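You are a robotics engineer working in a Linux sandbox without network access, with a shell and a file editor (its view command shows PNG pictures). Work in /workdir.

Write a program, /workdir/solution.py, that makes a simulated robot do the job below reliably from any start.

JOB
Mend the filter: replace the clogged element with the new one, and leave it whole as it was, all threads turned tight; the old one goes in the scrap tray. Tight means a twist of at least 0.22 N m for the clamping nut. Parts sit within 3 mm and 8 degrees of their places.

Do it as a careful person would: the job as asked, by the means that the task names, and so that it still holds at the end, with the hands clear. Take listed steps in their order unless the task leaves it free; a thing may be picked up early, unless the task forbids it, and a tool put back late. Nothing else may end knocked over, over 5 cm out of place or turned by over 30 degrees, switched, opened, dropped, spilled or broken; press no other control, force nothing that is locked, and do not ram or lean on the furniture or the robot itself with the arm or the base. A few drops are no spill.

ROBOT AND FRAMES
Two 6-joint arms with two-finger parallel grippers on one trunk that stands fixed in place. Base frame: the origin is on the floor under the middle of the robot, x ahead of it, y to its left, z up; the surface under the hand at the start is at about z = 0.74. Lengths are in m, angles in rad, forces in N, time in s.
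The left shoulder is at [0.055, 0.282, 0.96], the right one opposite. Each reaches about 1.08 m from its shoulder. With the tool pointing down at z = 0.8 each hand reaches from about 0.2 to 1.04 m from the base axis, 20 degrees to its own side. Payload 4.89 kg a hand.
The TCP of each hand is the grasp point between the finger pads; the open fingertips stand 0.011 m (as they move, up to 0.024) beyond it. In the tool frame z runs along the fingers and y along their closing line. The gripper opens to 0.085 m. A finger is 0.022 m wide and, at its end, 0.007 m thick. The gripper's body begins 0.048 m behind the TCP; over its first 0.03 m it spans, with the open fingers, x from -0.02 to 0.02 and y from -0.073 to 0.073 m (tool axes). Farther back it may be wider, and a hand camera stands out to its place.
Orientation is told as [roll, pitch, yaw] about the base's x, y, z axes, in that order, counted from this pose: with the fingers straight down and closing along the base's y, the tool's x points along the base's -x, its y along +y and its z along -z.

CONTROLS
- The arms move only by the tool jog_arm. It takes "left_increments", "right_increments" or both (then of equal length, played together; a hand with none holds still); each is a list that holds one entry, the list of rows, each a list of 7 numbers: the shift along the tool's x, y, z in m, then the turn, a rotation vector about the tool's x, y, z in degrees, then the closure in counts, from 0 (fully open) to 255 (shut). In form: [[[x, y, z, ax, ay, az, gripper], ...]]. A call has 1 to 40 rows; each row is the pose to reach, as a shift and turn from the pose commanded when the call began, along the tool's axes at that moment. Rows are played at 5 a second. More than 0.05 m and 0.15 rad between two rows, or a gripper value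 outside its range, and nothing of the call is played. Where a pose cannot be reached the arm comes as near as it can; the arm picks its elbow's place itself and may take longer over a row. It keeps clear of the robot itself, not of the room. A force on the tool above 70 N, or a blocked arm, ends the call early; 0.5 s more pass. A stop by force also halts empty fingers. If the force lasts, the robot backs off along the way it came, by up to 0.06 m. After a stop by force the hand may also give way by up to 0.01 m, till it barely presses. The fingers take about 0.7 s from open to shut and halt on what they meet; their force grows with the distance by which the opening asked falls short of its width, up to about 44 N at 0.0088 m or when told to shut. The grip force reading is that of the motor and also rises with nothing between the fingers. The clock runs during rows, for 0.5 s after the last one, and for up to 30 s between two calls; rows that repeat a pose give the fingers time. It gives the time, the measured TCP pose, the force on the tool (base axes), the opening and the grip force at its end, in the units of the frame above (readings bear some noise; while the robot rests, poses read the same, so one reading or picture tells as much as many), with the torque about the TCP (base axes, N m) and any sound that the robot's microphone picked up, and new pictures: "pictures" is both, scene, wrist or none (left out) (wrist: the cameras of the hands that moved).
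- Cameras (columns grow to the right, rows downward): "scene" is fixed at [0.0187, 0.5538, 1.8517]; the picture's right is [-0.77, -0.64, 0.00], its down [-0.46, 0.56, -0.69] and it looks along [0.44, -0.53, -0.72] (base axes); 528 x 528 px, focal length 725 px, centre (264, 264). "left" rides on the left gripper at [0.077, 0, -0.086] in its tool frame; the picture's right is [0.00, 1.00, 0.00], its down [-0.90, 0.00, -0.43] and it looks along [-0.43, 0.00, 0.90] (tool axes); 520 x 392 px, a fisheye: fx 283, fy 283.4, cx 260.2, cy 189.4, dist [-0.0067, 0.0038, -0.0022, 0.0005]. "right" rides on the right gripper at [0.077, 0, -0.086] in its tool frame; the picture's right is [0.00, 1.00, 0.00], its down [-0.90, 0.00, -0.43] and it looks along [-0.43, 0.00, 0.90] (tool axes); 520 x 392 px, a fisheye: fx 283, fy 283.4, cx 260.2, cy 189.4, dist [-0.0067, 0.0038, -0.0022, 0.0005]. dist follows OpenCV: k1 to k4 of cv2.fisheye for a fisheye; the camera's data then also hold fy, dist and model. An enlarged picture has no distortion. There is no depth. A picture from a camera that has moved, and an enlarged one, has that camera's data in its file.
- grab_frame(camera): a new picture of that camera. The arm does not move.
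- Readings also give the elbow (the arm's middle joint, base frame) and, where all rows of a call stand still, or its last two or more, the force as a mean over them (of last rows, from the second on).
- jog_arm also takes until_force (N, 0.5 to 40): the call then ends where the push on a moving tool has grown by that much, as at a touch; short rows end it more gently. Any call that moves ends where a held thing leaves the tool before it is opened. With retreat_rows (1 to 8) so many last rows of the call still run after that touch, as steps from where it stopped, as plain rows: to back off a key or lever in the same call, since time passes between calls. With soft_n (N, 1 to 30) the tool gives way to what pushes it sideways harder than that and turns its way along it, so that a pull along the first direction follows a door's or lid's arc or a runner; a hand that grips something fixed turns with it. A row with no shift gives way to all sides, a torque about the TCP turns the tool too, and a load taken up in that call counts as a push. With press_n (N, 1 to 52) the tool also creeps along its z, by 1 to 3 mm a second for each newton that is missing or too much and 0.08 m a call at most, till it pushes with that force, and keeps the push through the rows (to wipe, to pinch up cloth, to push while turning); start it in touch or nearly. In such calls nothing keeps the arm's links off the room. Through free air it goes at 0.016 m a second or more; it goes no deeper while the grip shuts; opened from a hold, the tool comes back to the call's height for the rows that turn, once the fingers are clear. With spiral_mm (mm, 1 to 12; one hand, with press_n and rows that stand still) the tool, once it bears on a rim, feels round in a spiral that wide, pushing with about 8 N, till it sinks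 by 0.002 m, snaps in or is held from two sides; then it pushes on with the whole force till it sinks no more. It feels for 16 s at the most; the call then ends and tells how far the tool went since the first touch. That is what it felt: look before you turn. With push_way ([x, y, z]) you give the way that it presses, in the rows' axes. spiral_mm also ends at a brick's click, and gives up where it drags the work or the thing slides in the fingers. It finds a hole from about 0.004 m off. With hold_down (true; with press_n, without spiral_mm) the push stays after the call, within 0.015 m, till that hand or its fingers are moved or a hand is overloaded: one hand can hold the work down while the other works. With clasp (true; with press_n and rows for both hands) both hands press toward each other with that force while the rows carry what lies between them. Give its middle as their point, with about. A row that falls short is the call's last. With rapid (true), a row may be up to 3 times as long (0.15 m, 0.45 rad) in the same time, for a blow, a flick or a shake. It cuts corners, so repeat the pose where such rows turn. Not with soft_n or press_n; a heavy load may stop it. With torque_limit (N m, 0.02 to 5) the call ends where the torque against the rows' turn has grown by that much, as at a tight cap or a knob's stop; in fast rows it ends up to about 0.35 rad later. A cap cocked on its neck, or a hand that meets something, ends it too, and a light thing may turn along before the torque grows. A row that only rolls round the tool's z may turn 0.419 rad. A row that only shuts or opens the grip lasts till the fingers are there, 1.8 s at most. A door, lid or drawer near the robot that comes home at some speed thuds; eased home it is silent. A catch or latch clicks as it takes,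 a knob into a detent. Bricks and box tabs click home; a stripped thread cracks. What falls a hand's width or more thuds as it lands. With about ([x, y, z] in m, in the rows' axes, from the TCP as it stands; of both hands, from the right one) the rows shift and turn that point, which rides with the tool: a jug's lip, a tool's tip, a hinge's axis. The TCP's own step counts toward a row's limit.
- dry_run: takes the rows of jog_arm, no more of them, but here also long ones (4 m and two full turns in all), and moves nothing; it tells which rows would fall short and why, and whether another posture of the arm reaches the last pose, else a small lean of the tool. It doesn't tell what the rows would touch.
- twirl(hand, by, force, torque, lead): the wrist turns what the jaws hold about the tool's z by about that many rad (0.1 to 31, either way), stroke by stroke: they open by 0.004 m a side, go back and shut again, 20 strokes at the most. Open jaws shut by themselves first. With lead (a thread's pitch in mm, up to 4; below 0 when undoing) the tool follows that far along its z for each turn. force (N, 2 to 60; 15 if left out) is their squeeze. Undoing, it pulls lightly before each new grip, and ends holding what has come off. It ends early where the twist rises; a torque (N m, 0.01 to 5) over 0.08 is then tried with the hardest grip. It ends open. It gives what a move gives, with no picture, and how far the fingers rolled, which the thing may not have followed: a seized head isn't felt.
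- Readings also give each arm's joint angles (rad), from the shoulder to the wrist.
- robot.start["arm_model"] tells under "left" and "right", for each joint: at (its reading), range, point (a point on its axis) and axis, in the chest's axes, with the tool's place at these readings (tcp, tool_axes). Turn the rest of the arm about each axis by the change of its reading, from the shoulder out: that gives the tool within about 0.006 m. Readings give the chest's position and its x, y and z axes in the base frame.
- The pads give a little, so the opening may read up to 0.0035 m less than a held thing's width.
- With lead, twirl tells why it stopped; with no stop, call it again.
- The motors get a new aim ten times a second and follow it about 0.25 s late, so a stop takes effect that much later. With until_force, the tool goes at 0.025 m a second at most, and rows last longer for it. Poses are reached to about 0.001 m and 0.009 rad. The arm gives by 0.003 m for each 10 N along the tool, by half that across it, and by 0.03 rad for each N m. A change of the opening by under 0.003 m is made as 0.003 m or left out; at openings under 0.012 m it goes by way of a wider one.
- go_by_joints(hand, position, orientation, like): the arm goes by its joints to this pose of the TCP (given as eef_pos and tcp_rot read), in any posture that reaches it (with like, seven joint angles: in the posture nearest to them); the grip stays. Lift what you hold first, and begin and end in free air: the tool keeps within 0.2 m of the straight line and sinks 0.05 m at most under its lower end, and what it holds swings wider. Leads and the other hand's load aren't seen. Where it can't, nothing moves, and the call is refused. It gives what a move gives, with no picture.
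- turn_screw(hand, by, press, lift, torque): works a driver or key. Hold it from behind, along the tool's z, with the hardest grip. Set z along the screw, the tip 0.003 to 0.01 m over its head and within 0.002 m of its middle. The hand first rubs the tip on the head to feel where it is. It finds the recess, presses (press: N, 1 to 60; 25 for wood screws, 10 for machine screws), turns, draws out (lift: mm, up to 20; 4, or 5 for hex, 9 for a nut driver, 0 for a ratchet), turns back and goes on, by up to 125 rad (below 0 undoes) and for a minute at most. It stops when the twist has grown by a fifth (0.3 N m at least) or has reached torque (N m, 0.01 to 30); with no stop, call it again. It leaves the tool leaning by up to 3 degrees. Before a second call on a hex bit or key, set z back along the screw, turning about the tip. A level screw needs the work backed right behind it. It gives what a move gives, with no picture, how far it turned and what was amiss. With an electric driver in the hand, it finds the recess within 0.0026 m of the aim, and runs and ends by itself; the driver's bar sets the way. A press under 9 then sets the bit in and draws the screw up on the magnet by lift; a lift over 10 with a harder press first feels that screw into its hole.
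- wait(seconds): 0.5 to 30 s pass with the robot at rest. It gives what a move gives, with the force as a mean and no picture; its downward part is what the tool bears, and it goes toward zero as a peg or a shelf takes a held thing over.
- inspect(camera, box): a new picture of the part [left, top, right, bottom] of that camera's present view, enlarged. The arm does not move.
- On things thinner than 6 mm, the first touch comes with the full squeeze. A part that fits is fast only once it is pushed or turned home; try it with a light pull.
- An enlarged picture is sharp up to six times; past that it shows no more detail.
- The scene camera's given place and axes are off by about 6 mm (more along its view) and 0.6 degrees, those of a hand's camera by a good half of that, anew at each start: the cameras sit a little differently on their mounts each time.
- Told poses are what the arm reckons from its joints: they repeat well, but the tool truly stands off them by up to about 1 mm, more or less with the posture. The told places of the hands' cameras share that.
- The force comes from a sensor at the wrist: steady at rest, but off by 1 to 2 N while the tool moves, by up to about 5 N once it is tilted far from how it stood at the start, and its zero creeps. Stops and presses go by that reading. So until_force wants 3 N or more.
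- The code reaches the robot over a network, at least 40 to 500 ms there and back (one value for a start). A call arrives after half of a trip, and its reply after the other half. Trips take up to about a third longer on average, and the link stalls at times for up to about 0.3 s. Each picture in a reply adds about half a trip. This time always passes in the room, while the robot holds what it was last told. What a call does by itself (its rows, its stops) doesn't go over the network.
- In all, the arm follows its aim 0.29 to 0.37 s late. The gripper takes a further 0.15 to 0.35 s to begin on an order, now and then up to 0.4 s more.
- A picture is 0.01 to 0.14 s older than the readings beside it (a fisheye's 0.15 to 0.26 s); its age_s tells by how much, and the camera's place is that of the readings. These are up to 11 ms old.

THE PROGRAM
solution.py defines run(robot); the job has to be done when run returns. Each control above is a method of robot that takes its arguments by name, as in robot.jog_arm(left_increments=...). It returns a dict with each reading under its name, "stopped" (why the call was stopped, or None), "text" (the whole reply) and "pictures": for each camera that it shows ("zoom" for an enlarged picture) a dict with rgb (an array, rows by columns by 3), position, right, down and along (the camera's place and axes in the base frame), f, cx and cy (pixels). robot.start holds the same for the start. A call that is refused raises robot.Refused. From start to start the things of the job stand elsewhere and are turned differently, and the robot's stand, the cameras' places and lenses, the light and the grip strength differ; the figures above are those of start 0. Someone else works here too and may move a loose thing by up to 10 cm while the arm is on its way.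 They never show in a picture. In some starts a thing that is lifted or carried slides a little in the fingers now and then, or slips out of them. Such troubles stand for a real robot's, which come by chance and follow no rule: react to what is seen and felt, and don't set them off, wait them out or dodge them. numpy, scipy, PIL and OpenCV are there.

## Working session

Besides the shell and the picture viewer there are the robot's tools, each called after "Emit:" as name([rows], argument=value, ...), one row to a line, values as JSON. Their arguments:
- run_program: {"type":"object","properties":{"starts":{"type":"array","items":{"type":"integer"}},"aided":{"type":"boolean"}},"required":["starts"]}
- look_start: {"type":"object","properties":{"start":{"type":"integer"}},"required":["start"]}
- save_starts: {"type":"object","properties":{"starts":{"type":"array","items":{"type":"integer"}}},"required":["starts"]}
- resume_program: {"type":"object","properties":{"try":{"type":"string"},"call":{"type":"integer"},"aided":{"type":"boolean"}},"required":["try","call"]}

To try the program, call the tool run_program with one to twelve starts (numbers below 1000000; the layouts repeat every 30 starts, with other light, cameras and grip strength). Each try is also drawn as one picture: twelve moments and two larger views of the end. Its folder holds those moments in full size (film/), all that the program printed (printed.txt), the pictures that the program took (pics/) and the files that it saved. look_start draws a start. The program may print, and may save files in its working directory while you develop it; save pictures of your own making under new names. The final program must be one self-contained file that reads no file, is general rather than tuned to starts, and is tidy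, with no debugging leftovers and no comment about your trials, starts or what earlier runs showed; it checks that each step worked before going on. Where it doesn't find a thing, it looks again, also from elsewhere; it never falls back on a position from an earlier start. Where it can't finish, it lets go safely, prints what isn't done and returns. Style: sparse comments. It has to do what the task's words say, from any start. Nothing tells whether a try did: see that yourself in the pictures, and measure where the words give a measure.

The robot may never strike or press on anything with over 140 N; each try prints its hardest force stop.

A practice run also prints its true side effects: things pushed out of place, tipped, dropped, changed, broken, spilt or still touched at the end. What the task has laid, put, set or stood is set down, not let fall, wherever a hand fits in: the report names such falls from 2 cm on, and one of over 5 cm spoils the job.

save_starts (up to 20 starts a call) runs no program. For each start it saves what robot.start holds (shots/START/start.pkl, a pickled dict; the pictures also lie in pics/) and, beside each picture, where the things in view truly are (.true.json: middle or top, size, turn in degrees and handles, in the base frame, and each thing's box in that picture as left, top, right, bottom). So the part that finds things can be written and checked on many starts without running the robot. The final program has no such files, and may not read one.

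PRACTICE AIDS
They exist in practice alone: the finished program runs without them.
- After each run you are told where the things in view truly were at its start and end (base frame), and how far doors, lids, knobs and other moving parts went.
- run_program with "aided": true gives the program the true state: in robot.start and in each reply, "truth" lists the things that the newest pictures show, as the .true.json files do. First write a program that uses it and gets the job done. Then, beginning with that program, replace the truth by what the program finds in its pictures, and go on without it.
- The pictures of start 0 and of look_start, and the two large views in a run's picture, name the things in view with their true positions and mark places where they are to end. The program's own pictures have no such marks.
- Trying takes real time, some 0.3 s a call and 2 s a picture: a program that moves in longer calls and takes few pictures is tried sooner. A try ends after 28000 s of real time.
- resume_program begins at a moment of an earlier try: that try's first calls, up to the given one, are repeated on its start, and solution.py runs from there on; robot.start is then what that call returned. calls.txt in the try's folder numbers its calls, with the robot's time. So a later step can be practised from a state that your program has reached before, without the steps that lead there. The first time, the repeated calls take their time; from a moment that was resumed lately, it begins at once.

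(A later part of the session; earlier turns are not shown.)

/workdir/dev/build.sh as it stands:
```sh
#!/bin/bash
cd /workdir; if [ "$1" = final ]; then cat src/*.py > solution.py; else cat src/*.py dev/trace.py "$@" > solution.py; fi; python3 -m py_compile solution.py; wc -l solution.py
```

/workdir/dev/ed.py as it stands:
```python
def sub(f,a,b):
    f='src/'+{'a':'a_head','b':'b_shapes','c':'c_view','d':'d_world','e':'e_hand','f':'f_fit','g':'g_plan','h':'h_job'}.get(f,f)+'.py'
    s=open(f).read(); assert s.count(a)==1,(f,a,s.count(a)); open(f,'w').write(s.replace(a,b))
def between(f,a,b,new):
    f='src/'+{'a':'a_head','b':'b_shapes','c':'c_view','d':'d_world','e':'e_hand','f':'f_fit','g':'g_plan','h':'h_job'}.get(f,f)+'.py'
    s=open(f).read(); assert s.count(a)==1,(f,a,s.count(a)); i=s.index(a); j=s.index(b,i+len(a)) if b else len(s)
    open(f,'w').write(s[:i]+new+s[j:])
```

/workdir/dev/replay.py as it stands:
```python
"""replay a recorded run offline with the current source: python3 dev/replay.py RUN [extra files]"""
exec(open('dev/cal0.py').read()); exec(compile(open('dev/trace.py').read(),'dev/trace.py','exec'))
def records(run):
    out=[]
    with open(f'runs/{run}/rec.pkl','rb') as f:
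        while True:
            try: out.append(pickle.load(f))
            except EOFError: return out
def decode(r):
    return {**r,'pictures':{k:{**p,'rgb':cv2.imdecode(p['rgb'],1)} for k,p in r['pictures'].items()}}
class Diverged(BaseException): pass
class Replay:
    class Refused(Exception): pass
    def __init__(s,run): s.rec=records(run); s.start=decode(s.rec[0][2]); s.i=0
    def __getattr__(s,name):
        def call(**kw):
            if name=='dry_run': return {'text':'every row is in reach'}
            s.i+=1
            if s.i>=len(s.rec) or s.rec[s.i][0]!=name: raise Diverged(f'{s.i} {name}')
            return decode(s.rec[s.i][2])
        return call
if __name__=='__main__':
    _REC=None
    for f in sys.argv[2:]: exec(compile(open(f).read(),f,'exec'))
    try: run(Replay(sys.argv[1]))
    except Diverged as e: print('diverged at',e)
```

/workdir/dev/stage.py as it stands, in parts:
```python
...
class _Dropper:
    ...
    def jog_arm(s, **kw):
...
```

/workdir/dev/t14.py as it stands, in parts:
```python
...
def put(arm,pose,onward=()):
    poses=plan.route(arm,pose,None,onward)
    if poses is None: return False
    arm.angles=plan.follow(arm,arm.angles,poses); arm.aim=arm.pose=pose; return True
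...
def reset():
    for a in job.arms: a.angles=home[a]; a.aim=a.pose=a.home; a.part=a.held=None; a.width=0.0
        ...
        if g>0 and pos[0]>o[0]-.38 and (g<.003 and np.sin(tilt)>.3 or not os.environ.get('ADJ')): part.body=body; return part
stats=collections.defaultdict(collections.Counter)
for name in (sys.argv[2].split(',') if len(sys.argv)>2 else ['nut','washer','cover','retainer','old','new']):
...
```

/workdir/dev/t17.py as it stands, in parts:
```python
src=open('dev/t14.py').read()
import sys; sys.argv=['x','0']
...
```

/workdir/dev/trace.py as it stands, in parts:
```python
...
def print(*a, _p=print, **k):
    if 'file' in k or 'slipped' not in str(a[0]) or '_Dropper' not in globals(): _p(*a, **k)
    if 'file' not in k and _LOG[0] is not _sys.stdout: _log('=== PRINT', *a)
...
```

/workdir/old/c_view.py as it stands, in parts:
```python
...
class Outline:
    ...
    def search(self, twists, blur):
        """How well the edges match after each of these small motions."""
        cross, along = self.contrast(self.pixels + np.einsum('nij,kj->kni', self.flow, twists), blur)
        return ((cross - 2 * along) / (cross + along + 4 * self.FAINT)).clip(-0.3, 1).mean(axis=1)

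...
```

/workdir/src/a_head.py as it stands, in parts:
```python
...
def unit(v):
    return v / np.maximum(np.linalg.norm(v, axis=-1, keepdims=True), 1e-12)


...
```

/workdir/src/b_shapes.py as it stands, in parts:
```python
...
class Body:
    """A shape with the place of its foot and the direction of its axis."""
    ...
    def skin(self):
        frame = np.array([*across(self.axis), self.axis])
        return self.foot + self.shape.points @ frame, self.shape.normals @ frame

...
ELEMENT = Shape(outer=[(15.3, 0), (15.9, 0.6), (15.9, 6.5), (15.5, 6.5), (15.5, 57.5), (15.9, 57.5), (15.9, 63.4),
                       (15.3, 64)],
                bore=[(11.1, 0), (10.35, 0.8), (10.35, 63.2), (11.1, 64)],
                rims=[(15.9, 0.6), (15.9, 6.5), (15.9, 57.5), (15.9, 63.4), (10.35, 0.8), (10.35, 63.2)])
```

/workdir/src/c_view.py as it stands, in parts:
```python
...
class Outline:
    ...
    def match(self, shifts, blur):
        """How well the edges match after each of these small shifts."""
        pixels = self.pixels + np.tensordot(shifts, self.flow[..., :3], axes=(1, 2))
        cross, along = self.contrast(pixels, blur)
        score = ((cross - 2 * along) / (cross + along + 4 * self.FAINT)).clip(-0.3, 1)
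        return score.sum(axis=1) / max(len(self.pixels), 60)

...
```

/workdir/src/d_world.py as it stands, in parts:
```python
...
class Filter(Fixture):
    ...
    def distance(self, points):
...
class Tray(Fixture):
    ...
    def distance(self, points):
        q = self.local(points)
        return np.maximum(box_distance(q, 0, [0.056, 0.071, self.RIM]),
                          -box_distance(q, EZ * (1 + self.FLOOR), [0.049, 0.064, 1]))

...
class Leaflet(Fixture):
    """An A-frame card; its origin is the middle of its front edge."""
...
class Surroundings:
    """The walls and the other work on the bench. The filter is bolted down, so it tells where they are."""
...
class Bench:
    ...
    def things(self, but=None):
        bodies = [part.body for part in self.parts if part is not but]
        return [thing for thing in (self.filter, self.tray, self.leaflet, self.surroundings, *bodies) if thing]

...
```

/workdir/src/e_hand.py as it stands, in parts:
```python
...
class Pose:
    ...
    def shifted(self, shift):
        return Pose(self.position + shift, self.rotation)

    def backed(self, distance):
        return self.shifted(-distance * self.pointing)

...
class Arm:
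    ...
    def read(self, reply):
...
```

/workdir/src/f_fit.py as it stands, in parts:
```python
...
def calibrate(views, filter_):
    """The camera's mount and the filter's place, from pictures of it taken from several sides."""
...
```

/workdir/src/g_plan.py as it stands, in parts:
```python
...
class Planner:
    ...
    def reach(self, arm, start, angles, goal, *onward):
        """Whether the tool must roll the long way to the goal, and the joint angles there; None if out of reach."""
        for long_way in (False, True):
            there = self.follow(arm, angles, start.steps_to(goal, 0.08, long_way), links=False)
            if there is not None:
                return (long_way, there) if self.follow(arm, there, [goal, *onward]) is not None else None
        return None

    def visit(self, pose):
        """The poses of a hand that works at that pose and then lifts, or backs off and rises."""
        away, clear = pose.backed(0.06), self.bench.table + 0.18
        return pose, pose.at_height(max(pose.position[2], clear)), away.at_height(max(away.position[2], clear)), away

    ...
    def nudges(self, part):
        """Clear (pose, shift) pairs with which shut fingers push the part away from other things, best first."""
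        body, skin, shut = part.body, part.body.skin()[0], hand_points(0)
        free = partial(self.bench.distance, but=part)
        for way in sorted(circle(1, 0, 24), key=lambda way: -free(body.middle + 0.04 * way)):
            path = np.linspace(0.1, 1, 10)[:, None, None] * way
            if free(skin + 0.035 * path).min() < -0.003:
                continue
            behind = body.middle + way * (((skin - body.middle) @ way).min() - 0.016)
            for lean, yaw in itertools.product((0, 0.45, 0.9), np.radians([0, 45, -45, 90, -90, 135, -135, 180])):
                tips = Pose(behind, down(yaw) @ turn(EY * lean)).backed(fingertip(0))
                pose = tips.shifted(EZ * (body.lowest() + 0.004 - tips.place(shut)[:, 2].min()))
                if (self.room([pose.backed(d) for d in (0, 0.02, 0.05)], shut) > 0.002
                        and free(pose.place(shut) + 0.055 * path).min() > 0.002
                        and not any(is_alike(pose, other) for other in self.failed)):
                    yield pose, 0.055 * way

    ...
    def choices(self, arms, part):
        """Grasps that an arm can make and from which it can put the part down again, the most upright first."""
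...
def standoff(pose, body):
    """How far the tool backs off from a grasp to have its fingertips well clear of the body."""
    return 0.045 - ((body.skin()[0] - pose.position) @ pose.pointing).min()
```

```bash
cd /workdir && grep '> survey' runs/033_start27/log.txt; cat > /tmp/t.py <<'EOF'
src=open('dev/t14.py').read().split("stats=collections")[0]
import sys; sys.argv=['x','1']
exec(src)
import re
l=[l for l in open('runs/033_start27/log.txt') if '> survey' in l][0]
v=[float(x) for x in re.findall(r'-?\d+\.\d*',l)]
reset(); o=np.array([.595,-.06,.74]); b.filter=Filter(o,0); b.tray=Tray(o+[.03,-.24,0],0); b.surroundings=Surroundings(b.filter)
b.leaflet=Leaflet(np.array(v[8:11]),v[11])
for p in b.parts: p.body=None
ax=unit(np.array([-.356,.934,0])); b.old.body=Body(ELEMENT,np.array([.785,-.3055,.7559])-ax*.032,ax)
print([(type(t).__name__,round(t.distance(b.old.body.skin()[0]).min(),3)) for t in b.things(b.old)])
for arm,pose,opening,end in itertools.islice(plan.choices(job.arms,b.old),5):
    reset(); print(arm.side,pose.pointing.round(2),put(arm,pose.backed(standoff(pose,end)),plan.visit(pose)))
N=list(plan.nudges(b.old)); print(len(N))
ok=0
for pose,shift in N[:30]:
    reset(); a=job.right
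    print(pose.position,pose.pointing.round(2),shift.round(3),plan.reach(a,a.aim,a.angles,pose.backed(.05)) is not None, put(a,pose.backed(.05),(pose,*plan.visit(pose.shifted(shift)))))
EOF
python3 /tmp/t.py 2>&1 | head -30; sed -n '455,463p' runs/033_start27/log.txt | cut -c1-200
```

```text
     > survey [ 0.5958 -0.06    0.74  ] 0.02 [ 0.6286 -0.3027  0.74  ] 0.03 [ 0.7058 -0.067   0.74  ] 0.02 [6.2s]
[('Filter', np.float64(0.194)), ('Tray', np.float64(0.078)), ('Leaflet', np.float64(-0.008)), ('Surroundings', np.float64(0.078))]
right [ 0.03  0.55 -0.84] True
right [ 0.03  0.55 -0.84] True
right [ 0.47  0.18 -0.87] True
right [ 0.47  0.18 -0.87] True
right [ 0.47  0.18 -0.87] True
0
 271 802.2 jog_ r n=10 g=0  p [0.463, -0.2001, 0.8247] rot [0.004, -0.002, 0.0] F [1.0, 0.8, -0.7] T [-0.09, 0.12, 0.02] w 0.0851  
 272 inspect r {'box': [165, 101, 348, 284]} 
 273 806.0 jog_ r n=14 g=0  p [0.4631, -0.2, 0.8245] rot [0.0, -0.004, 1.297] F [1.0, 0.6, -0.4] T [-0.07, 0.16, 0.02] w 0.0851  
 274 inspect r {'box': [165, 100, 349, 284]} 
     > fit sealing washer mid=[ 0.4645 -0.2005  0.7447] ax=[-0.    -0.001  1.   ] e=0.71 c=0.85 | mid=[ 0.4659 -0.198   0.7454] ax=[-0.694 -0.714  0.092] e=0.18 c=0.87 TRUE [0.464, -0.2, 0.744] tilt 0
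     > find sealing washer mid=[ 0.4645 -0.2005  0.7447] ax=[-0. -0.  1.] [1.2s]
=== NUDGE clogged element mid=[ 0.785  -0.3055  0.7559] ax=[-0.356  0.934  0.001]
=== PRINT Stopped, because no hand can get at the clogged element. Not done: scrap the clogged element, put on the new element, put on the retainer, put on the cover, put on the sealing washer, put on
 275 810.8 jog_ r n=14 g=0  p [0.4196, -0.3184, 1.1202] rot [0.004, 0.0, 0.002] F [1.2, 0.6, -0.5] T [-0.07, 0.18, -0.01] w 0.0851  
```

```bash
cd /workdir && cat > /tmp/e4.py <<'EOF'
import sys; sys.path.insert(0, 'dev')
from ed import *
sub('g', "            if free(skin + 0.035 * path).min() < -0.003:\n", "            if free(skin + 0.035 * path).min() < min(free(skin).min(), 0) - 0.003:\n")
EOF
python3 /tmp/e4.py; dev/build.sh; python3 /tmp/t.py 2>&1 | sed -n '7,10p'
```

```text
1627 solution.py
3
[ 0.7402 -0.3123  0.7675] [-0.    0.78 -0.62] [ 0.053 -0.014  0.   ] False False
[ 0.7435 -0.3243  0.7675] [-0.    0.78 -0.62] [0.055 0.    0.   ] False False
[ 0.8263 -0.3243  0.7675] [-0.    0.78 -0.62] [-0.055  0.     0.   ] False False
```

Emit:
run_program(starts=[224,225,226,227,228,229,230,231,232,233,234,235])

```text
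start 224: the program ran to its end; ended at 859 s after 281 calls; force stops 0; side effects: none; picture: runs/034_start224/film.png
truly, at the start (base frame, m): new element middle [0.674, 0.154, 0.772], turned 154.0 degrees; filter cover middle [0.595, 0.04, 0.829], turned -90.0 degrees; sealing washer middle [0.595, 0.04, 0.88], turned -90.0 degrees; clamping nut middle [0.595, 0.04, 0.897], turned -90.0 degrees; scrap tray top [0.625, -0.2, 0.744], turned -90.0 degrees; scrap tray middle [0.625, -0.2, 0.757], turned -90.0 degrees
truly, at the end (base frame, m): new element middle [0.595, 0.04, 0.82], turned 154.0 degrees; filter cover middle [0.596, 0.04, 0.829], turned -104.0 degrees; sealing washer middle [0.596, 0.04, 0.88], turned -100.0 degrees; clamping nut middle [0.595, 0.04, 0.897], turned -126.0 degrees; clogged element middle [0.626, -0.201, 0.776], turned -91.0 degrees; scrap tray top [0.625, -0.2, 0.744], turned -90.0 degrees; round coil middle [0.555, 0.629, 0.758], turned -90.0 degrees; scrap tray middle [0.625, -0.2, 0.757], turned -90.0 degrees
The filter is mended.

start 225: the program ran to its end; ended at 913 s after 283 calls; force stops 0; side effects: none; picture: runs/034_start225/film.png
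truly, at the start (base frame, m): new element middle [0.664, 0.144, 0.772], turned -52.0 degrees; filter cover middle [0.595, 0.04, 0.829], turned -90.0 degrees; clamping nut middle [0.595, 0.04, 0.897], turned -90.0 degrees; scrap tray top [0.625, -0.2, 0.744], turned -90.0 degrees
truly, at the end (base frame, m): new element middle [0.595, 0.04, 0.82], turned -53.0 degrees; filter cover middle [0.595, 0.04, 0.829], turned -92.0 degrees; sealing washer middle [0.595, 0.04, 0.88], turned -87.0 degrees; clamping nut middle [0.595, 0.04, 0.897], turned -117.0 degrees; clogged element middle [0.627, -0.201, 0.776], turned -102.0 degrees; scrap tray top [0.625, -0.2, 0.744], turned -90.0 degrees; round coil middle [0.555, 0.629, 0.758], turned -90.0 degrees; scrap tray middle [0.625, -0.2, 0.757], turned -90.0 degrees
The filter is mended.

start 226: the program ran to its end; ended at 938 s after 324 calls; force stops 0; side effects: none; picture: runs/034_start226/film.png
truly, at the start (base frame, m): new element middle [0.569, 0.187, 0.772], turned 21.0 degrees; filter cover middle [0.645, -0.01, 0.829], turned -90.0 degrees; sealing washer middle [0.645, -0.01, 0.88], turned -90.0 degrees; clamping nut middle [0.645, -0.01, 0.897], turned -90.0 degrees; scrap tray top [0.675, -0.25, 0.744], turned -90.0 degrees; scrap tray middle [0.675, -0.25, 0.757], turned -90.0 degrees
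truly, at the end (base frame, m): new element middle [0.645, -0.01, 0.82], turned 21.0 degrees; filter cover middle [0.646, -0.01, 0.829], turned -96.0 degrees; sealing washer middle [0.645, -0.01, 0.88], turned -92.0 degrees; clamping nut middle [0.645, -0.01, 0.897], turned 72.0 degrees; clogged element middle [0.676, -0.249, 0.776], turned -87.0 degrees; scrap tray top [0.675, -0.25, 0.744], turned -90.0 degrees; round coil middle [0.605, 0.579, 0.758], turned -90.0 degrees
The filter is mended.

start 227: the program ran to its end; ended at 890 s after 279 calls; force stops 0; side effects: none; picture: runs/034_start227/film.png
truly, at the start (base frame, m): new element middle [0.633, 0.239, 0.772], turned -139.0 degrees; filter cover middle [0.595, 0.04, 0.829], turned -90.0 degrees; sealing washer middle [0.595, 0.04, 0.88], turned -90.0 degrees; clamping nut middle [0.595, 0.04, 0.897], turned -90.0 degrees; scrap tray top [0.625, -0.2, 0.744], turned -90.0 degrees; leaflet middle [0.842, 0.152, 0.873], turned -81.0 degrees; scrap tray middle [0.625, -0.2, 0.757], turned -90.0 degrees
truly, at the end (base frame, m): new element middle [0.595, 0.04, 0.82], turned -139.0 degrees; filter cover middle [0.595, 0.04, 0.829], turned -95.0 degrees; sealing washer middle [0.595, 0.04, 0.88], turned -82.0 degrees; clamping nut middle [0.595, 0.04, 0.897], turned -118.0 degrees; clogged element middle [0.625, -0.201, 0.776], turned -87.0 degrees; scrap tray top [0.625, -0.2, 0.744], turned -90.0 degrees; round coil middle [0.555, 0.629, 0.758], turned -90.0 degrees; scrap tray middle [0.625, -0.2, 0.757], turned -90.0 degrees
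The filter is mended.

start 228: the program ran to its end; ended at 950 s after 271 calls; force stops 0; side effects: none; picture: runs/034_start228/film.png
truly, at the start (base frame, m): new element middle [0.713, 0.243, 0.772], turned -108.0 degrees; filter cover middle [0.595, 0.04, 0.829], turned -90.0 degrees; sealing washer middle [0.595, 0.04, 0.88], turned -90.0 degrees; clamping nut middle [0.595, 0.04, 0.897], turned -90.0 degrees; scrap tray top [0.625, -0.2, 0.744], turned -90.0 degrees; round coil middle [0.555, 0.629, 0.758], turned -90.0 degrees; scrap tray middle [0.625, -0.2, 0.757], turned -90.0 degrees
truly, at the end (base frame, m): new element middle [0.595, 0.04, 0.82], turned -108.0 degrees; filter cover middle [0.595, 0.041, 0.829], turned -85.0 degrees; sealing washer middle [0.595, 0.04, 0.88], turned -100.0 degrees; clamping nut middle [0.595, 0.04, 0.897], turned -117.0 degrees; clogged element middle [0.625, -0.203, 0.776], turned -97.0 degrees; scrap tray top [0.625, -0.2, 0.744], turned -90.0 degrees; scrap tray middle [0.625, -0.2, 0.757], turned -90.0 degrees; round coil middle [0.555, 0.629, 0.758], turned -90.0 degrees
The filter is mended.

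start 229: the program ran to its end; ended at 840 s after 275 calls; force stops 0; side effects: none; picture: runs/034_start229/film.png
truly, at the start (base frame, m): new element middle [0.557, 0.197, 0.772], turned 26.0 degrees; filter cover middle [0.595, 0.04, 0.829], turned -90.0 degrees; sealing washer middle [0.595, 0.04, 0.88], turned -90.0 degrees; clamping nut middle [0.595, 0.04, 0.897], turned -90.0 degrees; scrap tray top [0.625, -0.2, 0.744], turned -90.0 degrees; scrap tray middle [0.625, -0.2, 0.757], turned -90.0 degrees
truly, at the end (base frame, m): new element middle [0.595, 0.04, 0.82], turned 26.0 degrees; filter cover middle [0.595, 0.04, 0.829], turned -90.0 degrees; sealing washer middle [0.594, 0.04, 0.88], turned -92.0 degrees; clamping nut middle [0.595, 0.04, 0.897], turned 78.0 degrees; clogged element middle [0.626, -0.2, 0.776], turned -92.0 degrees; scrap tray top [0.625, -0.2, 0.744], turned -90.0 degrees; round coil middle [0.555, 0.629, 0.758], turned -90.0 degrees; scrap tray middle [0.625, -0.2, 0.757], turned -90.0 degrees
The filter is mended.

start 230: the program ran to its end; ended at 836 s after 278 calls; force stops 0; side effects: none; picture: runs/034_start230/film.png
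truly, at the start (base frame, m): new element middle [0.674, 0.13, 0.772], turned 91.0 degrees; filter cover middle [0.595, 0.04, 0.829], turned -90.0 degrees; sealing washer middle [0.595, 0.04, 0.88], turned -90.0 degrees; clamping nut middle [0.595, 0.04, 0.897], turned -90.0 degrees; scrap tray top [0.625, -0.2, 0.744], turned -90.0 degrees; scrap tray middle [0.625, -0.2, 0.757], turned -90.0 degrees; leaflet middle [0.817, 0.131, 0.873], turned -93.0 degrees
truly, at the end (base frame, m): new element middle [0.595, 0.04, 0.82], turned 91.0 degrees; filter cover middle [0.595, 0.04, 0.829], turned -95.0 degrees; sealing washer middle [0.595, 0.04, 0.88], turned -90.0 degrees; clamping nut middle [0.595, 0.04, 0.897], turned -118.0 degrees; clogged element middle [0.627, -0.2, 0.776], turned -96.0 degrees; scrap tray top [0.625, -0.2, 0.744], turned -90.0 degrees; round coil middle [0.555, 0.629, 0.758], turned -90.0 degrees; scrap tray middle [0.625, -0.2, 0.757], turned -90.0 degrees
The filter is mended.

start 231: the program ran to its end; ended at 979 s after 297 calls; force stops 0; side effects: none; picture: runs/034_start231/film.png
truly, at the start (base frame, m): new element middle [0.646, 0.16, 0.772], turned 160.0 degrees; filter cover middle [0.695, 0.04, 0.829], turned -90.0 degrees; sealing washer middle [0.695, 0.04, 0.88], turned -90.0 degrees; clamping nut middle [0.695, 0.04, 0.897], turned -90.0 degrees; scrap tray top [0.725, -0.2, 0.744], turned -90.0 degrees; scrap tray middle [0.725, -0.2, 0.757], turned -90.0 degrees
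truly, at the end (base frame, m): new element middle [0.695, 0.04, 0.82], turned 160.0 degrees; filter cover middle [0.695, 0.041, 0.829], turned -87.0 degrees; sealing washer middle [0.695, 0.04, 0.88], turned -94.0 degrees; clamping nut middle [0.695, 0.04, 0.897], turned -125.0 degrees; clogged element middle [0.725, -0.201, 0.776], turned -93.0 degrees; scrap tray top [0.725, -0.2, 0.744], turned -90.0 degrees
The filter is mended.

start 232: the program ran to its end; ended at 842 s after 280 calls; force stops 0; side effects: none; picture: runs/034_start232/film.png
truly, at the start (base frame, m): new element middle [0.53, 0.11, 0.772], turned -163.0 degrees; filter cover middle [0.695, 0.04, 0.829], turned -90.0 degrees; sealing washer middle [0.695, 0.04, 0.88], turned -90.0 degrees; clamping nut middle [0.695, 0.04, 0.897], turned -90.0 degrees; scrap tray top [0.725, -0.2, 0.744], turned -90.0 degrees; scrap tray middle [0.725, -0.2, 0.757], turned -90.0 degrees
truly, at the end (base frame, m): new element middle [0.695, 0.04, 0.82], turned -163.0 degrees; filter cover middle [0.695, 0.04, 0.829], turned -100.0 degrees; sealing washer middle [0.695, 0.04, 0.88], turned -97.0 degrees; clamping nut middle [0.695, 0.04, 0.897], turned -109.0 degrees; clogged element middle [0.728, -0.201, 0.776], turned -87.0 degrees; scrap tray top [0.725, -0.2, 0.744], turned -90.0 degrees
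The filter is mended.

start 233: the program ran to its end; ended at 950 s after 275 calls; force stops 0; side effects: none; picture: runs/034_start233/film.png
truly, at the start (base frame, m): new element middle [0.853, 0.172, 0.772], turned 141.0 degrees; filter cover middle [0.745, -0.01, 0.829], turned -90.0 degrees; sealing washer middle [0.745, -0.01, 0.88], turned -90.0 degrees; clamping nut middle [0.745, -0.01, 0.897], turned -90.0 degrees; scrap tray top [0.775, -0.25, 0.744], turned -90.0 degrees
truly, at the end (base frame, m): new element middle [0.745, -0.01, 0.82], turned 141.0 degrees; filter cover middle [0.745, -0.01, 0.829], turned -89.0 degrees; sealing washer middle [0.745, -0.01, 0.88], turned -89.0 degrees; clamping nut middle [0.745, -0.01, 0.897], turned -109.0 degrees; clogged element middle [0.775, -0.252, 0.776], turned -76.0 degrees; scrap tray top [0.775, -0.25, 0.744], turned -90.0 degrees
The filter is mended.

start 234: the program ran to its end; ended at 850 s after 287 calls; force stops 0; side effects: none; picture: runs/034_start234/film.png
truly, at the start (base frame, m): new element middle [0.654, 0.193, 0.772], turned -93.0 degrees; filter cover middle [0.595, 0.04, 0.829], turned -90.0 degrees; sealing washer middle [0.595, 0.04, 0.88], turned -90.0 degrees; clamping nut middle [0.595, 0.04, 0.897], turned -90.0 degrees; scrap tray top [0.625, -0.2, 0.744], turned -90.0 degrees; scrap tray middle [0.625, -0.2, 0.757], turned -90.0 degrees
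truly, at the end (base frame, m): new element middle [0.595, 0.04, 0.82], turned -94.0 degrees; filter cover middle [0.596, 0.04, 0.829], turned -99.0 degrees; sealing washer middle [0.595, 0.041, 0.88], turned -85.0 degrees; clamping nut middle [0.595, 0.04, 0.897], turned -109.0 degrees; clogged element middle [0.626, -0.2, 0.776], turned -79.0 degrees; scrap tray top [0.625, -0.2, 0.744], turned -90.0 degrees; round coil middle [0.555, 0.629, 0.758], turned -90.0 degrees; scrap tray middle [0.625, -0.2, 0.757], turned -90.0 degrees
The filter is mended.

start 235: the program ran to its end; ended at 821 s after 275 calls; force stops 0; side effects: none; picture: runs/034_start235/film.png
truly, at the start (base frame, m): new element middle [0.548, -0.001, 0.772], turned 129.0 degrees; filter cover middle [0.645, 0.04, 0.829], turned -90.0 degrees; sealing washer middle [0.645, 0.04, 0.88], turned -90.0 degrees; clamping nut middle [0.645, 0.04, 0.897], turned -90.0 degrees; scrap tray top [0.675, -0.2, 0.744], turned -90.0 degrees; scrap tray middle [0.675, -0.2, 0.757], turned -90.0 degrees
truly, at the end (base frame, m): new element middle [0.645, 0.04, 0.82], turned 129.0 degrees; filter cover middle [0.645, 0.04, 0.829], turned -102.0 degrees; sealing washer middle [0.645, 0.04, 0.88], turned -89.0 degrees; clamping nut middle [0.645, 0.04, 0.897], turned 79.0 degrees; clogged element middle [0.678, -0.201, 0.776], turned -86.0 degrees; scrap tray top [0.675, -0.2, 0.744], turned -90.0 degrees
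The filter is mended.
```

```bash
cd /workdir && cat > dev/audit.py <<'EOF'
import sys,glob,re,collections,numpy as np
E=collections.defaultdict(list)
for b in sys.argv[1:]:
  for r in sorted(glob.glob(f'runs/{b}_*')):
    L=open(r+'/log.txt').read().split('\n'); out=[]
    for i,l in enumerate(L):
        if 'torque_limit' in l:
            T=re.search(r' T \[(.*?)\]',l).group(1).split(',')[2]; T0=re.search(r' T \[(.*?)\]',L[i-1]).group(1).split(',')[2]
            out.append(f"lim {re.search(r'limit.: ([0-9.]+)',l).group(1)} Tz{T0}->{T} {'STOP' if 'stopped' in l else 'no stop'}")
        m=re.match(r'\s+> fit (.*?) mid.*?e=([0-9.]+) c=([0-9.]+)',l)
        if m:
            nxt=L[i+1]; kind='held' if 'see_held' in nxt else 'confirm' if ('> fit' in L[i-1] and 'inspect' in L[i-2] and 'jog' in L[i-3] and 'inspect' not in L[i-4]) else None
            if kind: E[kind,m.group(1)].append(float(m.group(2)))
        m=re.search(r'> calibrate.*score ([0-9.]+)',l)
        if m: E['cal',''].append(float(m.group(1)))
    print(r[5:],out,'exam',sum('< examine' in l for l in L),'spiral',sum('spiral_mm' in l for l in L),'twirl',sum(' twir ' in l for l in L))
for k in sorted(E): print(k,len(E[k]),np.percentile(E[k],[0,5,50]).round(2))
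EOF
python3 dev/audit.py 030 031 034
```

```text
030_start200 ['lim 0.55 Tz -0.05-> -0.43 STOP'] exam 2 spiral 0 twirl 6
030_start201 ['lim 0.55 Tz -0.03-> -0.48 STOP'] exam 2 spiral 0 twirl 6
030_start202 ['lim 0.55 Tz -0.06-> -0.01 STOP'] exam 2 spiral 0 twirl 6
030_start203 ['lim 0.55 Tz 0.01-> -0.06 STOP'] exam 2 spiral 1 twirl 6
030_start204 ['lim 0.55 Tz -0.04-> -0.26 STOP'] exam 6 spiral 0 twirl 6
030_start205 ['lim 0.55 Tz 0.01-> -0.16 STOP'] exam 2 spiral 0 twirl 6
030_start206 ['lim 0.55 Tz 0.0-> -0.24 STOP'] exam 7 spiral 0 twirl 6
030_start207 ['lim 0.55 Tz -0.04-> -0.08 STOP'] exam 2 spiral 1 twirl 6
030_start208 ['lim 0.55 Tz -0.01-> -0.12 STOP'] exam 2 spiral 0 twirl 6
030_start209 ['lim 0.55 Tz -0.05-> -0.28 STOP'] exam 2 spiral 0 twirl 6
030_start210 ['lim 0.55 Tz -0.07-> -0.15 STOP'] exam 2 spiral 0 twirl 6
030_start211 ['lim 0.55 Tz -0.04-> -0.24 STOP'] exam 2 spiral 0 twirl 6
031_start212 ['lim 0.55 Tz -0.08-> -0.16 STOP'] exam 2 spiral 0 twirl 6
031_start213 ['lim 0.55 Tz -0.03-> -0.13 STOP'] exam 2 spiral 1 twirl 6
031_start214 ['lim 0.55 Tz -0.04-> -0.1 STOP'] exam 2 spiral 0 twirl 6
031_start215 ['lim 0.55 Tz -0.04-> -0.48 STOP'] exam 2 spiral 0 twirl 6
031_start216 ['lim 0.55 Tz -0.06-> 0.0 STOP'] exam 2 spiral 0 twirl 6
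031_start217 ['lim 0.55 Tz -0.05-> -0.28 STOP'] exam 24 spiral 0 twirl 6
031_start218 ['lim 0.55 Tz -0.06-> -0.21 STOP'] exam 2 spiral 2 twirl 6
031_start219 ['lim 0.55 Tz -0.04-> -0.22 STOP'] exam 2 spiral 2 twirl 6
031_start220 ['lim 0.55 Tz -0.04-> 0.03 STOP'] exam 2 spiral 1 twirl 6
031_start221 ['lim 0.55 Tz -0.05-> -0.31 STOP'] exam 2 spiral 0 twirl 6
031_start222 ['lim 0.55 Tz -0.05-> -0.28 STOP'] exam 2 spiral 0 twirl 6
031_start223 ['lim 0.55 Tz -0.01-> -0.36 STOP'] exam 2 spiral 0 twirl 6
034_start224 ['lim 0.55 Tz -0.04-> -0.41 STOP'] exam 2 spiral 0 twirl 6
034_start225 ['lim 0.55 Tz -0.04-> -0.43 STOP'] exam 2 spiral 0 twirl 6
034_start226 ['lim 0.55 Tz -0.05-> -0.51 STOP'] exam 6 spiral 0 twirl 6
034_start227 ['lim 0.55 Tz -0.02-> -0.07 STOP'] exam 2 spiral 0 twirl 6
034_start228 ['lim 0.55 Tz -0.07-> -0.46 STOP'] exam 2 spiral 0 twirl 6
034_start229 ['lim 0.55 Tz -0.05-> -0.14 STOP'] exam 2 spiral 0 twirl 6
034_start230 ['lim 0.55 Tz 0.0-> 0.13 STOP'] exam 2 spiral 0 twirl 6
034_start231 ['lim 0.55 Tz -0.05-> -0.39 STOP'] exam 2 spiral 0 twirl 6
034_start232 ['lim 0.55 Tz -0.04-> -0.05 STOP'] exam 2 spiral 0 twirl 6
034_start233 ['lim 0.55 Tz -0.03-> -0.2 STOP'] exam 2 spiral 0 twirl 6
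034_start234 ['lim 0.55 Tz 0.01-> -0.16 STOP'] exam 3 spiral 0 twirl 6
034_start235 ['lim 0.55 Tz -0.06-> -0.18 STOP'] exam 2 spiral 0 twirl 6
('cal', '') 72 [0.73 0.74 0.78]
('confirm', 'clamping nut') 48 [0.41 0.45 0.53]
('confirm', 'clogged element') 24 [0.71 0.72 0.76]
('confirm', 'cover') 48 [0.65 0.7  0.77]
('confirm', 'new element') 25 [0.18 0.68 0.73]
('confirm', 'retainer') 48 [0.59 0.62 0.7 ]
('confirm', 'sealing washer') 48 [0.64 0.65 0.72]
('held', 'clamping nut') 74 [0.32 0.37 0.46]
('held', 'clogged element') 36 [0.6  0.66 0.7 ]
('held', 'cover') 73 [0.67 0.71 0.78]
('held', 'new element') 37 [0.67 0.67 0.7 ]
('held', 'retainer') 72 [0.7  0.73 0.76]
('held', 'sealing washer') 72 [0.59 0.63 0.68]
```

```bash
cd /workdir && grep -B4 -A3 'torque_limit' runs/031_start216/log.txt | cut -c1-260; grep -n 'torque_limit' runs/031_start216/calls.txt | cut -c1-200; grep -A2 'torque_limit' runs/031_start216/calls.txt | cut -c1-120
```

```text
 227 865.2 jog_ r n=2 g=79  p [0.695, 0.0405, 0.9477] rot [-0.002, 0.002, 0.403] F [0.3, -0.3, 0.1] T [0.05, 0.07, -0.01] w 0.0583  
 228 867.7 jog_ r n=8 g=79 {'until_force': 6} p [0.695, 0.0405, 0.9129] rot [-0.002, 0.002, 0.403] F [0.2, -0.7, -0.1] T [0.1, 0.04, 0.01] w 0.0583  
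 229 869.9 jog_ r n=3 g=255  p [0.695, 0.0406, 0.913] rot [-0.002, 0.002, 0.403] F [0.7, -3.2, 0.9] T [0.45, 0.31, -0.12] w 0.0376  
 230 871.8 jog_ r n=5 g=255  p [0.6949, 0.0407, 0.913] rot [-0.002, 0.002, 0.798] F [1.1, -2.6, -0.2] T [0.18, 0.14, -0.06] w 0.0376  
 231 880.8 jog_ r n=40 g=255 {'torque_limit': 0.55} p [0.695, 0.0406, 0.9125] rot [-0.002, 0.003, 0.04] F [1.3, 2.0, -0.1] T [-0.31, -0.08, 0.0] w 0.0372 stopped in row 27 (right hand): the torque grew by the amount asked; the commanded pose is now the measure
 232 883.0 jog_ r n=3 g=83  p [0.6951, 0.0405, 0.9125] rot [-0.004, 0.004, 0.046] F [0.7, -0.6, -0.4] T [0.08, 0.11, 0.0] w 0.0572  
 233 884.7 jog_ r n=4 g=83  p [0.6951, 0.0404, 0.9624] rot [-0.004, 0.004, 0.046] F [0.2, -0.6, -1.3] T [0.09, 0.04, -0.02] w 0.0572  
 234 888.6 jog_ r n=10 g=0  p [0.6674, -0.2001, 1.0702] rot [0.0, 0.0, 0.007] F [0.5, -0.1, -0.6] T [0.02, 0.09, -0.01] w 0.0851  
```

```bash
cd /workdir && sed -n '1,3p' runs/031_start216/calls.txt | cut -c1-150; grep -n ' 88[0-9]\.\| 871\.' runs/031_start216/calls.txt | cut -c1-150; cat > solution.py <<'EOF'
import numpy as np
def run(robot):
    def jog(rows, **k):
        return robot.jog_arm(right_increments=[rows], **k)
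    def yaw():
        r = robot.inspect(camera='right', box=[160, 120, 360, 320])
        return [t.get('yaw') for t in r.get('truth', []) if 'clamping nut' in t['name'] and 'centre' in t]
    still = [[0, 0, 0, 0, 0, 0, 255]] * 3
    print('open', yaw())
    r = jog(still); print('shut', r['right_wrist_torque'][2], r['right_tcp_rot'][2], yaw())
    for k in range(10):
        r = jog([[0, 0, 0, 0, 0, 0.6, 255]] * 4)
        print(k, 'Tz', r['right_wrist_torque'][2], 'hand', round(np.degrees(r['right_tcp_rot'][2]), 1), 'nut', yaw())
        if abs(r['right_wrist_torque'][2]) > 0.7: break
EOF
```

```text
1 6.3 s dry_run
2 8.7 s jog_arm
3 9.0 s dry_run
273:273 871.8 s jog_arm
274:274 880.8 s jog_arm
275:275 883.0 s jog_arm
276:276 884.7 s jog_arm
277:277 885.0 s dry_run
278:278 888.6 s jog_arm
279:279 888.9 s grab_frame
280:280 889.6 s dry_run
```

Emit:
resume_program(try="031_start216", call=275, aided=true)

```text
start 216: the program ran to its end; ended at 909 s after 23 calls; force stops 0; side effects: gf knob is still touched; picture: runs/035_start216/film.png
truly, at the start (base frame, m): new element middle [0.774, 0.294, 0.772], turned -109.0 degrees; filter cover middle [0.695, 0.04, 0.829], turned -90.0 degrees; sealing washer middle [0.695, 0.04, 0.88], turned -90.0 degrees; clamping nut middle [0.695, 0.04, 0.897], turned -90.0 degrees; scrap tray top [0.725, -0.2, 0.744], turned -90.0 degrees; scrap tray middle [0.725, -0.2, 0.757], turned -90.0 degrees
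truly, at the end (base frame, m): new element middle [0.695, 0.04, 0.82], turned -109.0 degrees; filter cover middle [0.695, 0.041, 0.829], turned -102.0 degrees; sealing washer middle [0.695, 0.04, 0.88], turned -98.0 degrees; clamping nut middle [0.695, 0.04, 0.897], turned 78.0 degrees; clogged element middle [0.727, -0.2, 0.776], turned -92.0 degrees; scrap tray top [0.725, -0.2, 0.744], turned -90.0 degrees; leaflet middle [0.949, 0.121, 0.873], turned -88.0 degrees; scrap tray middle [0.725, -0.2, 0.757], turned -90.0 degrees
open [80.0]
shut 0.02 0.046 [80.0]
0 Tz 0.21 hand 2.2 nut [80.0]
1 Tz 0.08 hand 1.9 nut [80.0]
2 Tz 0.23 hand 1.1 nut [79.0]
3 Tz 0.04 hand 0.7 nut [79.0]
4 Tz 0.18 hand 0.1 nut [79.0]
5 Tz 0.27 hand -0.4 nut [79.0]
6 Tz 0.37 hand -1.1 nut [78.0]
7 Tz 0.15 hand -1.7 nut [78.0]
8 Tz 0.29 hand -2.4 nut [78.0]
9 Tz 0.3 hand -2.7 nut [78.0]
```

```bash
cd /workdir && ls; ls dev old; ls runs | awk -F_ '{print $1}' | uniq -c | tr '\n' ' '; grep -l -i 'tz\|twist\|torq' runs/0[01]*/printed.txt 2>/dev/null | head -20; grep ' twir ' runs/031_start216/log.txt | cut -c1-330
```

```text
__pycache__
dev
old
pics
runs
shots
solution.py
src
start0
dev:
ang.py
audit.py
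build.sh
cal0.py
drops.py
ds.py
e1.py
e10.py
e11.py
e12.py
e2.py
e3.py
e4.py
e5.py
e6.py
e7.py
e8.py
e9.py
ed.py
force_nudge.py
harvest.py
hl.sh
lg.sh
lib.py
lib0.py
m.png
mont.py
mounts.pkl
mounts2.pkl
pics.py
probe.py
probe2.pkl
replay.py
scenes0.png
scenes1.png
scenes2.png
set
show.py
stage.py
sum.sh
t1.py
t10.py
t11.py
t12.py
t13.py
t14.py
t15.py
t16.py
t17.py
t2.py
t3.py
t4.py
t5.py
t6.py
t7.py
t8.py
t9.py
tab.py
trace.py

old:
a_head.py
b_shapes.py
c_view.py
src_0640
src_0850
      1 003       1 004       1 005       1 006       1 007       1 008       1 009       1 010       1 011       1 012       1 013       1 014       1 015       1 016      12 017       1 018       1 019       1 020       1 021      12 022      12 023      12 024       6 025       1 026       1 027       1 028       6 029      12 030      12 031       6 032       4 033      12 034       1 035   43 188.2 twir r n=0 g= {'force': 30, 'by': -31, 'lead': -1.25, 'torque': 1.0} p [0.6952, 0.0403, 0.9174] rot [-0.016, 0.0, 3.136] F [-0.4, -0.6, -0.4] T [0.09, -0.04, -0.01] w 0.0557  ['fingers rolled: -15.708', 'strokes: 6']
  45 256.1 twir r n=0 g= {'force': 30, 'by': -31, 'lead': -1.25, 'torque': 1.0} p [0.6949, 0.0405, 0.9203] rot [-0.009, -0.005, -3.14] F [-0.3, 0.5, -0.2] T [-0.08, -0.04, -0.01] w 0.0557  ['fingers rolled: -12.566', 'strokes: 5']
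  47 305.9 twir r n=0 g= {'force': 30, 'by': -31, 'lead': -1.25, 'torque': 1.0} p [0.6944, 0.0405, 0.9267] rot [-0.005, -0.009, 3.136] F [-0.5, 0.5, -0.8] T [-0.07, -0.07, -0.03] w 0.0381 it has come off its thread and is still held ['fingers rolled: -9.425', 'strokes: 4']
 217 746.2 twir r n=0 g= {'force': 30, 'by': 31, 'lead': 1.25, 'torque': 0.15} p [0.694, 0.0398, 0.9171] rot [-0.009, -0.002, -2.269] F [0.3, -0.4, -0.5] T [0.07, 0.06, -0.01] w 0.0552  ['fingers rolled: 17.977', 'strokes: 7']
 220 817.1 twir r n=0 g= {'force': 30, 'by': 31, 'lead': 1.25, 'torque': 0.15} p [0.695, 0.0404, 0.9149] rot [-0.014, 0.009, -2.259] F [0.7, -0.6, -0.3] T [0.08, 0.12, 0.0] w 0.0552  ['fingers rolled: 15.708', 'strokes: 6']
 222 857.2 twir r n=0 g= {'force': 30, 'by': 31, 'lead': 1.25, 'torque': 0.15} p [0.6948, 0.0406, 0.9125] rot [-0.008, 0.002, 0.885] F [0.3, -0.5, -0.7] T [0.07, 0.05, -0.01] w 0.0557 the twist at the wrist rose to the torque asked for ['fingers rolled: 3.962', 'strokes: 4']
```

```bash
cd /workdir && cat > solution.py <<'EOF'
import numpy as np
def run(robot):
    def jog(rows, **k):
        return robot.jog_arm(right_increments=[rows], **k)
    def yaw():
        r = robot.inspect(camera='right', box=[160, 120, 360, 320])
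        return [t.get('yaw') for t in r.get('truth', []) if 'clamping nut' in t['name'] and 'centre' in t][0]
    still = [[0, 0, 0, 0, 0, 0, 255]] * 3
    print('open', yaw())
    r = jog(still); print('shut', r['right_wrist_torque'][2], yaw())
    for k in range(14):
        r = jog([[0, 0, 0, 0, 0, 2.0, 255]] * 4)
        w = robot.wait(seconds=1)
        print(k, 'T', r['right_wrist_torque'], 'wait', w['right_wrist_torque'][2], 'hand', round(np.degrees(r['right_tcp_rot'][2]), 1), 'nut', yaw(), r['right_width'], r.get('sound', ''))
        if abs(r['right_wrist_torque'][2]) > 0.9: break
EOF
```

```text
(no output)
```

Emit:
resume_program(try="031_start216", call=275, aided=true)

```text
start 216: the program ran to its end; ended at 944 s after 45 calls; force stops 0; side effects: gf knob is still touched; picture: runs/036_start216/film.png
truly, at the start (base frame, m): new element middle [0.774, 0.294, 0.772], turned -109.0 degrees; filter cover middle [0.695, 0.04, 0.829], turned -90.0 degrees; sealing washer middle [0.695, 0.04, 0.88], turned -90.0 degrees; clamping nut middle [0.695, 0.04, 0.897], turned -90.0 degrees; scrap tray top [0.725, -0.2, 0.744], turned -90.0 degrees; scrap tray middle [0.725, -0.2, 0.757], turned -90.0 degrees
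truly, at the end (base frame, m): filter cover middle [0.695, 0.041, 0.829], turned -102.0 degrees; sealing washer middle [0.695, 0.04, 0.88], turned -98.0 degrees; clamping nut middle [0.695, 0.04, 0.897], turned 68.0 degrees; clogged element middle [0.727, -0.2, 0.776], turned -92.0 degrees; scrap tray top [0.725, -0.2, 0.744], turned -90.0 degrees; leaflet middle [0.949, 0.121, 0.873], turned -88.0 degrees; scrap tray middle [0.725, -0.2, 0.757], turned -90.0 degrees
open 80.0
shut 0.09 80.0
0 T [0.58, 0.03, 0.24] wait 0.0 hand 1.0 nut 79.0 0.0372 
1 T [-0.43, 0.05, 0.33] wait 0.04 hand -0.9 nut 78.0 0.0372 
2 T [-0.28, 0.01, 0.46] wait 0.16 hand -2.6 nut 77.0 0.0372 
3 T [-0.02, 0.18, 0.37] wait 0.1 hand -4.6 nut 75.0 0.0372 
4 T [0.64, -0.06, 0.26] wait 0.24 hand -6.6 nut 74.0 0.0372 
5 T [0.54, -0.12, 0.35] wait 0.13 hand -8.7 nut 73.0 0.0372 
6 T [0.15, -0.06, 0.58] wait 0.1 hand -10.4 nut 72.0 0.0376 
7 T [-0.4, 0.29, 0.45] wait 0.41 hand -12.5 nut 70.0 0.0376 
8 T [-0.45, 0.2, 0.46] wait 0.18 hand -14.4 nut 69.0 0.0376 
9 T [-0.07, 0.24, 0.43] wait 0.2 hand -16.4 nut 69.0 0.0376 
10 T [-0.14, 0.11, 0.54] wait 0.28 hand -18.4 nut 68.0 0.0376 
11 T [0.35, 0.04, 0.31] wait 0.04 hand -20.4 nut 68.0 0.0376 
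12 T [0.19, -0.07, 0.43] wait 0.01 hand -22.8 nut 68.0 0.0376 
13 T [-0.18, 0.14, 0.34] wait 0.17 hand -24.8 nut 68.0 0.0376
```

```bash
cd /workdir && cat > solution.py <<'EOF'
import numpy as np
def run(robot):
    def jog(rows, **k):
        return robot.jog_arm(right_increments=[rows], **k)
    def yaw():
        r = robot.inspect(camera='right', box=[160, 120, 360, 320])
        return [t.get('yaw') for t in r.get('truth', []) if 'clamping nut' in t['name'] and 'centre' in t][0]
    def roll(a, n, g=255, **k):
        return jog([[0, 0, 0, 0, 0, a * (i + 1) / n, g] for i in range(n)], **k)
    hand = lambda r: round(np.degrees(r['right_tcp_rot'][2]), 1)
    r = jog([[0, 0, 0, 0, 0, 0, 255]] * 3)
    for lim in (0.04, 0.08, 0.12, 0.16, 0.22, 0.3, 0.4, 0.55, 0.55, 0.7):
        y = yaw()
        r = roll(-(135 - y), 10)
        y0, h0 = yaw(), hand(r)
        r = roll(68.8, 40, torque_limit=lim)
        print(lim, 'from nut', y0, 'hand', h0, 'to nut', yaw(), 'hand', hand(r), 'T', r['right_wrist_torque'], r['right_width'], (r['stopped'] or '')[:20])
EOF
```

```text
(no output)
```

Emit:
resume_program(try="031_start216", call=275, aided=true)

```text
start 216: the program ran to its end; ended at 1010 s after 51 calls; force stops 0; side effects: gf knob is still touched; picture: runs/037_start216/film.png
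truly, at the start (base frame, m): new element middle [0.774, 0.294, 0.772], turned -109.0 degrees; filter cover middle [0.695, 0.04, 0.829], turned -90.0 degrees; sealing washer middle [0.695, 0.04, 0.88], turned -90.0 degrees; clamping nut middle [0.695, 0.04, 0.897], turned -90.0 degrees; scrap tray top [0.725, -0.2, 0.744], turned -90.0 degrees; scrap tray middle [0.725, -0.2, 0.757], turned -90.0 degrees
truly, at the end (base frame, m): filter cover middle [0.695, 0.041, 0.829], turned -102.0 degrees; sealing washer middle [0.695, 0.04, 0.88], turned -99.0 degrees; clamping nut middle [0.695, 0.04, 0.897], turned 73.0 degrees; clogged element middle [0.727, -0.2, 0.776], turned -92.0 degrees; scrap tray top [0.725, -0.2, 0.744], turned -90.0 degrees; leaflet middle [0.949, 0.121, 0.873], turned -88.0 degrees; scrap tray middle [0.725, -0.2, 0.757], turned -90.0 degrees
0.04 from nut 134.0 hand 57.5 to nut 129.0 hand 51.8 T [0.01, 0.09, -0.05] 0.0372 stopped in row 5 (ri
0.08 from nut 135.0 hand 57.7 to nut 110.0 hand 32.5 T [0.07, 0.06, -0.08] 0.0372 stopped in row 16 (r
0.12 from nut 135.0 hand 57.8 to nut 105.0 hand 27.6 T [0.07, 0.06, -0.1] 0.0372 stopped in row 19 (r
0.16 from nut 135.0 hand 57.8 to nut 101.0 hand 23.9 T [0.06, 0.13, -0.12] 0.0372 stopped in row 21 (r
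0.22 from nut 135.0 hand 58.0 to nut 96.0 hand 18.4 T [0.27, 0.21, -0.21] 0.0372 stopped in row 24 (r
0.3 from nut 135.0 hand 57.7 to nut 90.0 hand 12.3 T [0.31, -0.03, -0.25] 0.0372 stopped in row 28 (r
0.4 from nut 135.0 hand 57.6 to nut 84.0 hand 5.9 T [0.16, 0.19, -0.23] 0.0372 stopped in row 32 (r
0.55 from nut 135.0 hand 57.1 to nut 78.0 hand -1.2 T [-0.5, 0.09, -0.01] 0.0372 stopped in row 35 (r
0.55 from nut 135.0 hand 56.3 to nut 78.0 hand -1.6 T [-0.31, 0.1, -0.31] 0.0372 stopped in row 36 (r
0.7 from nut 135.0 hand 55.9 to nut 73.0 hand -8.6 T [0.5, -0.11, -0.13] 0.0372 stopped in row 39 (r
```

```bash
cd /workdir && cat > dev/tight.py <<'EOF'
import sys,glob,re,numpy as np
out=[]
for b in sys.argv[1:]:
  for r in sorted(glob.glob(f'runs/{b}_*')):
    try: L=open(r+'/log.txt').read().split('\n')
    except OSError: continue
    for i,l in enumerate(L):
        if "torque_limit" in l and ' jog_ ' in l:
            yaw=float(re.search(r'rot \[(.*?)\]',l).group(1).split(',')[2])
            out.append(f"{r[5:].replace('start','')}:{re.search(r'limit.: ([0-9.]+)',l).group(1)}:{np.degrees(0.4-yaw):.0f}{'' if 'stopped' in l else '!'}")
print(' '.join(out))
EOF
python3 dev/tight.py 024 029 030 031 032 033 034
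```

```text
024_108:0.55:28 024_109:0.55:28 024_111:0.55:18 024_112:0.55:20 024_115:0.55:19 024_116:0.55:21 024_118:0.55:10 024_144:0.55:18 024_157:0.55:19 024_162:0.55:18 024_175:0.55:24 029_10:0.55:18 029_23:0.55:27 029_6:0.55:20 030_200:0.55:18 030_201:0.55:23 030_202:0.55:19 030_203:0.55:27 030_204:0.55:18 030_205:0.55:21 030_206:0.55:21 030_207:0.55:30 030_208:0.55:23 030_209:0.55:15 030_210:0.55:11 030_211:0.55:22 031_212:0.55:19 031_213:0.55:18 031_214:0.55:24 031_215:0.55:19 031_216:0.55:21 031_217:0.55:23 031_218:0.55:18 031_219:0.55:16 031_220:0.55:17 031_221:0.55:25 031_222:0.55:21 031_223:0.55:23 032_14:0.55:24 032_2:0.55:18 032_20:0.55:10 032_23:0.55:20 032_27:0.55:19 033_5:0.55:16 033_9:0.55:23 034_224:0.55:28 034_225:0.55:18 034_226:0.55:29 034_227:0.55:20 034_228:0.55:18 034_229:0.55:24 034_230:0.55:19 034_231:0.55:27 034_232:0.55:32 034_233:0.55:17 034_234:0.55:30 034_235:0.55:22
```

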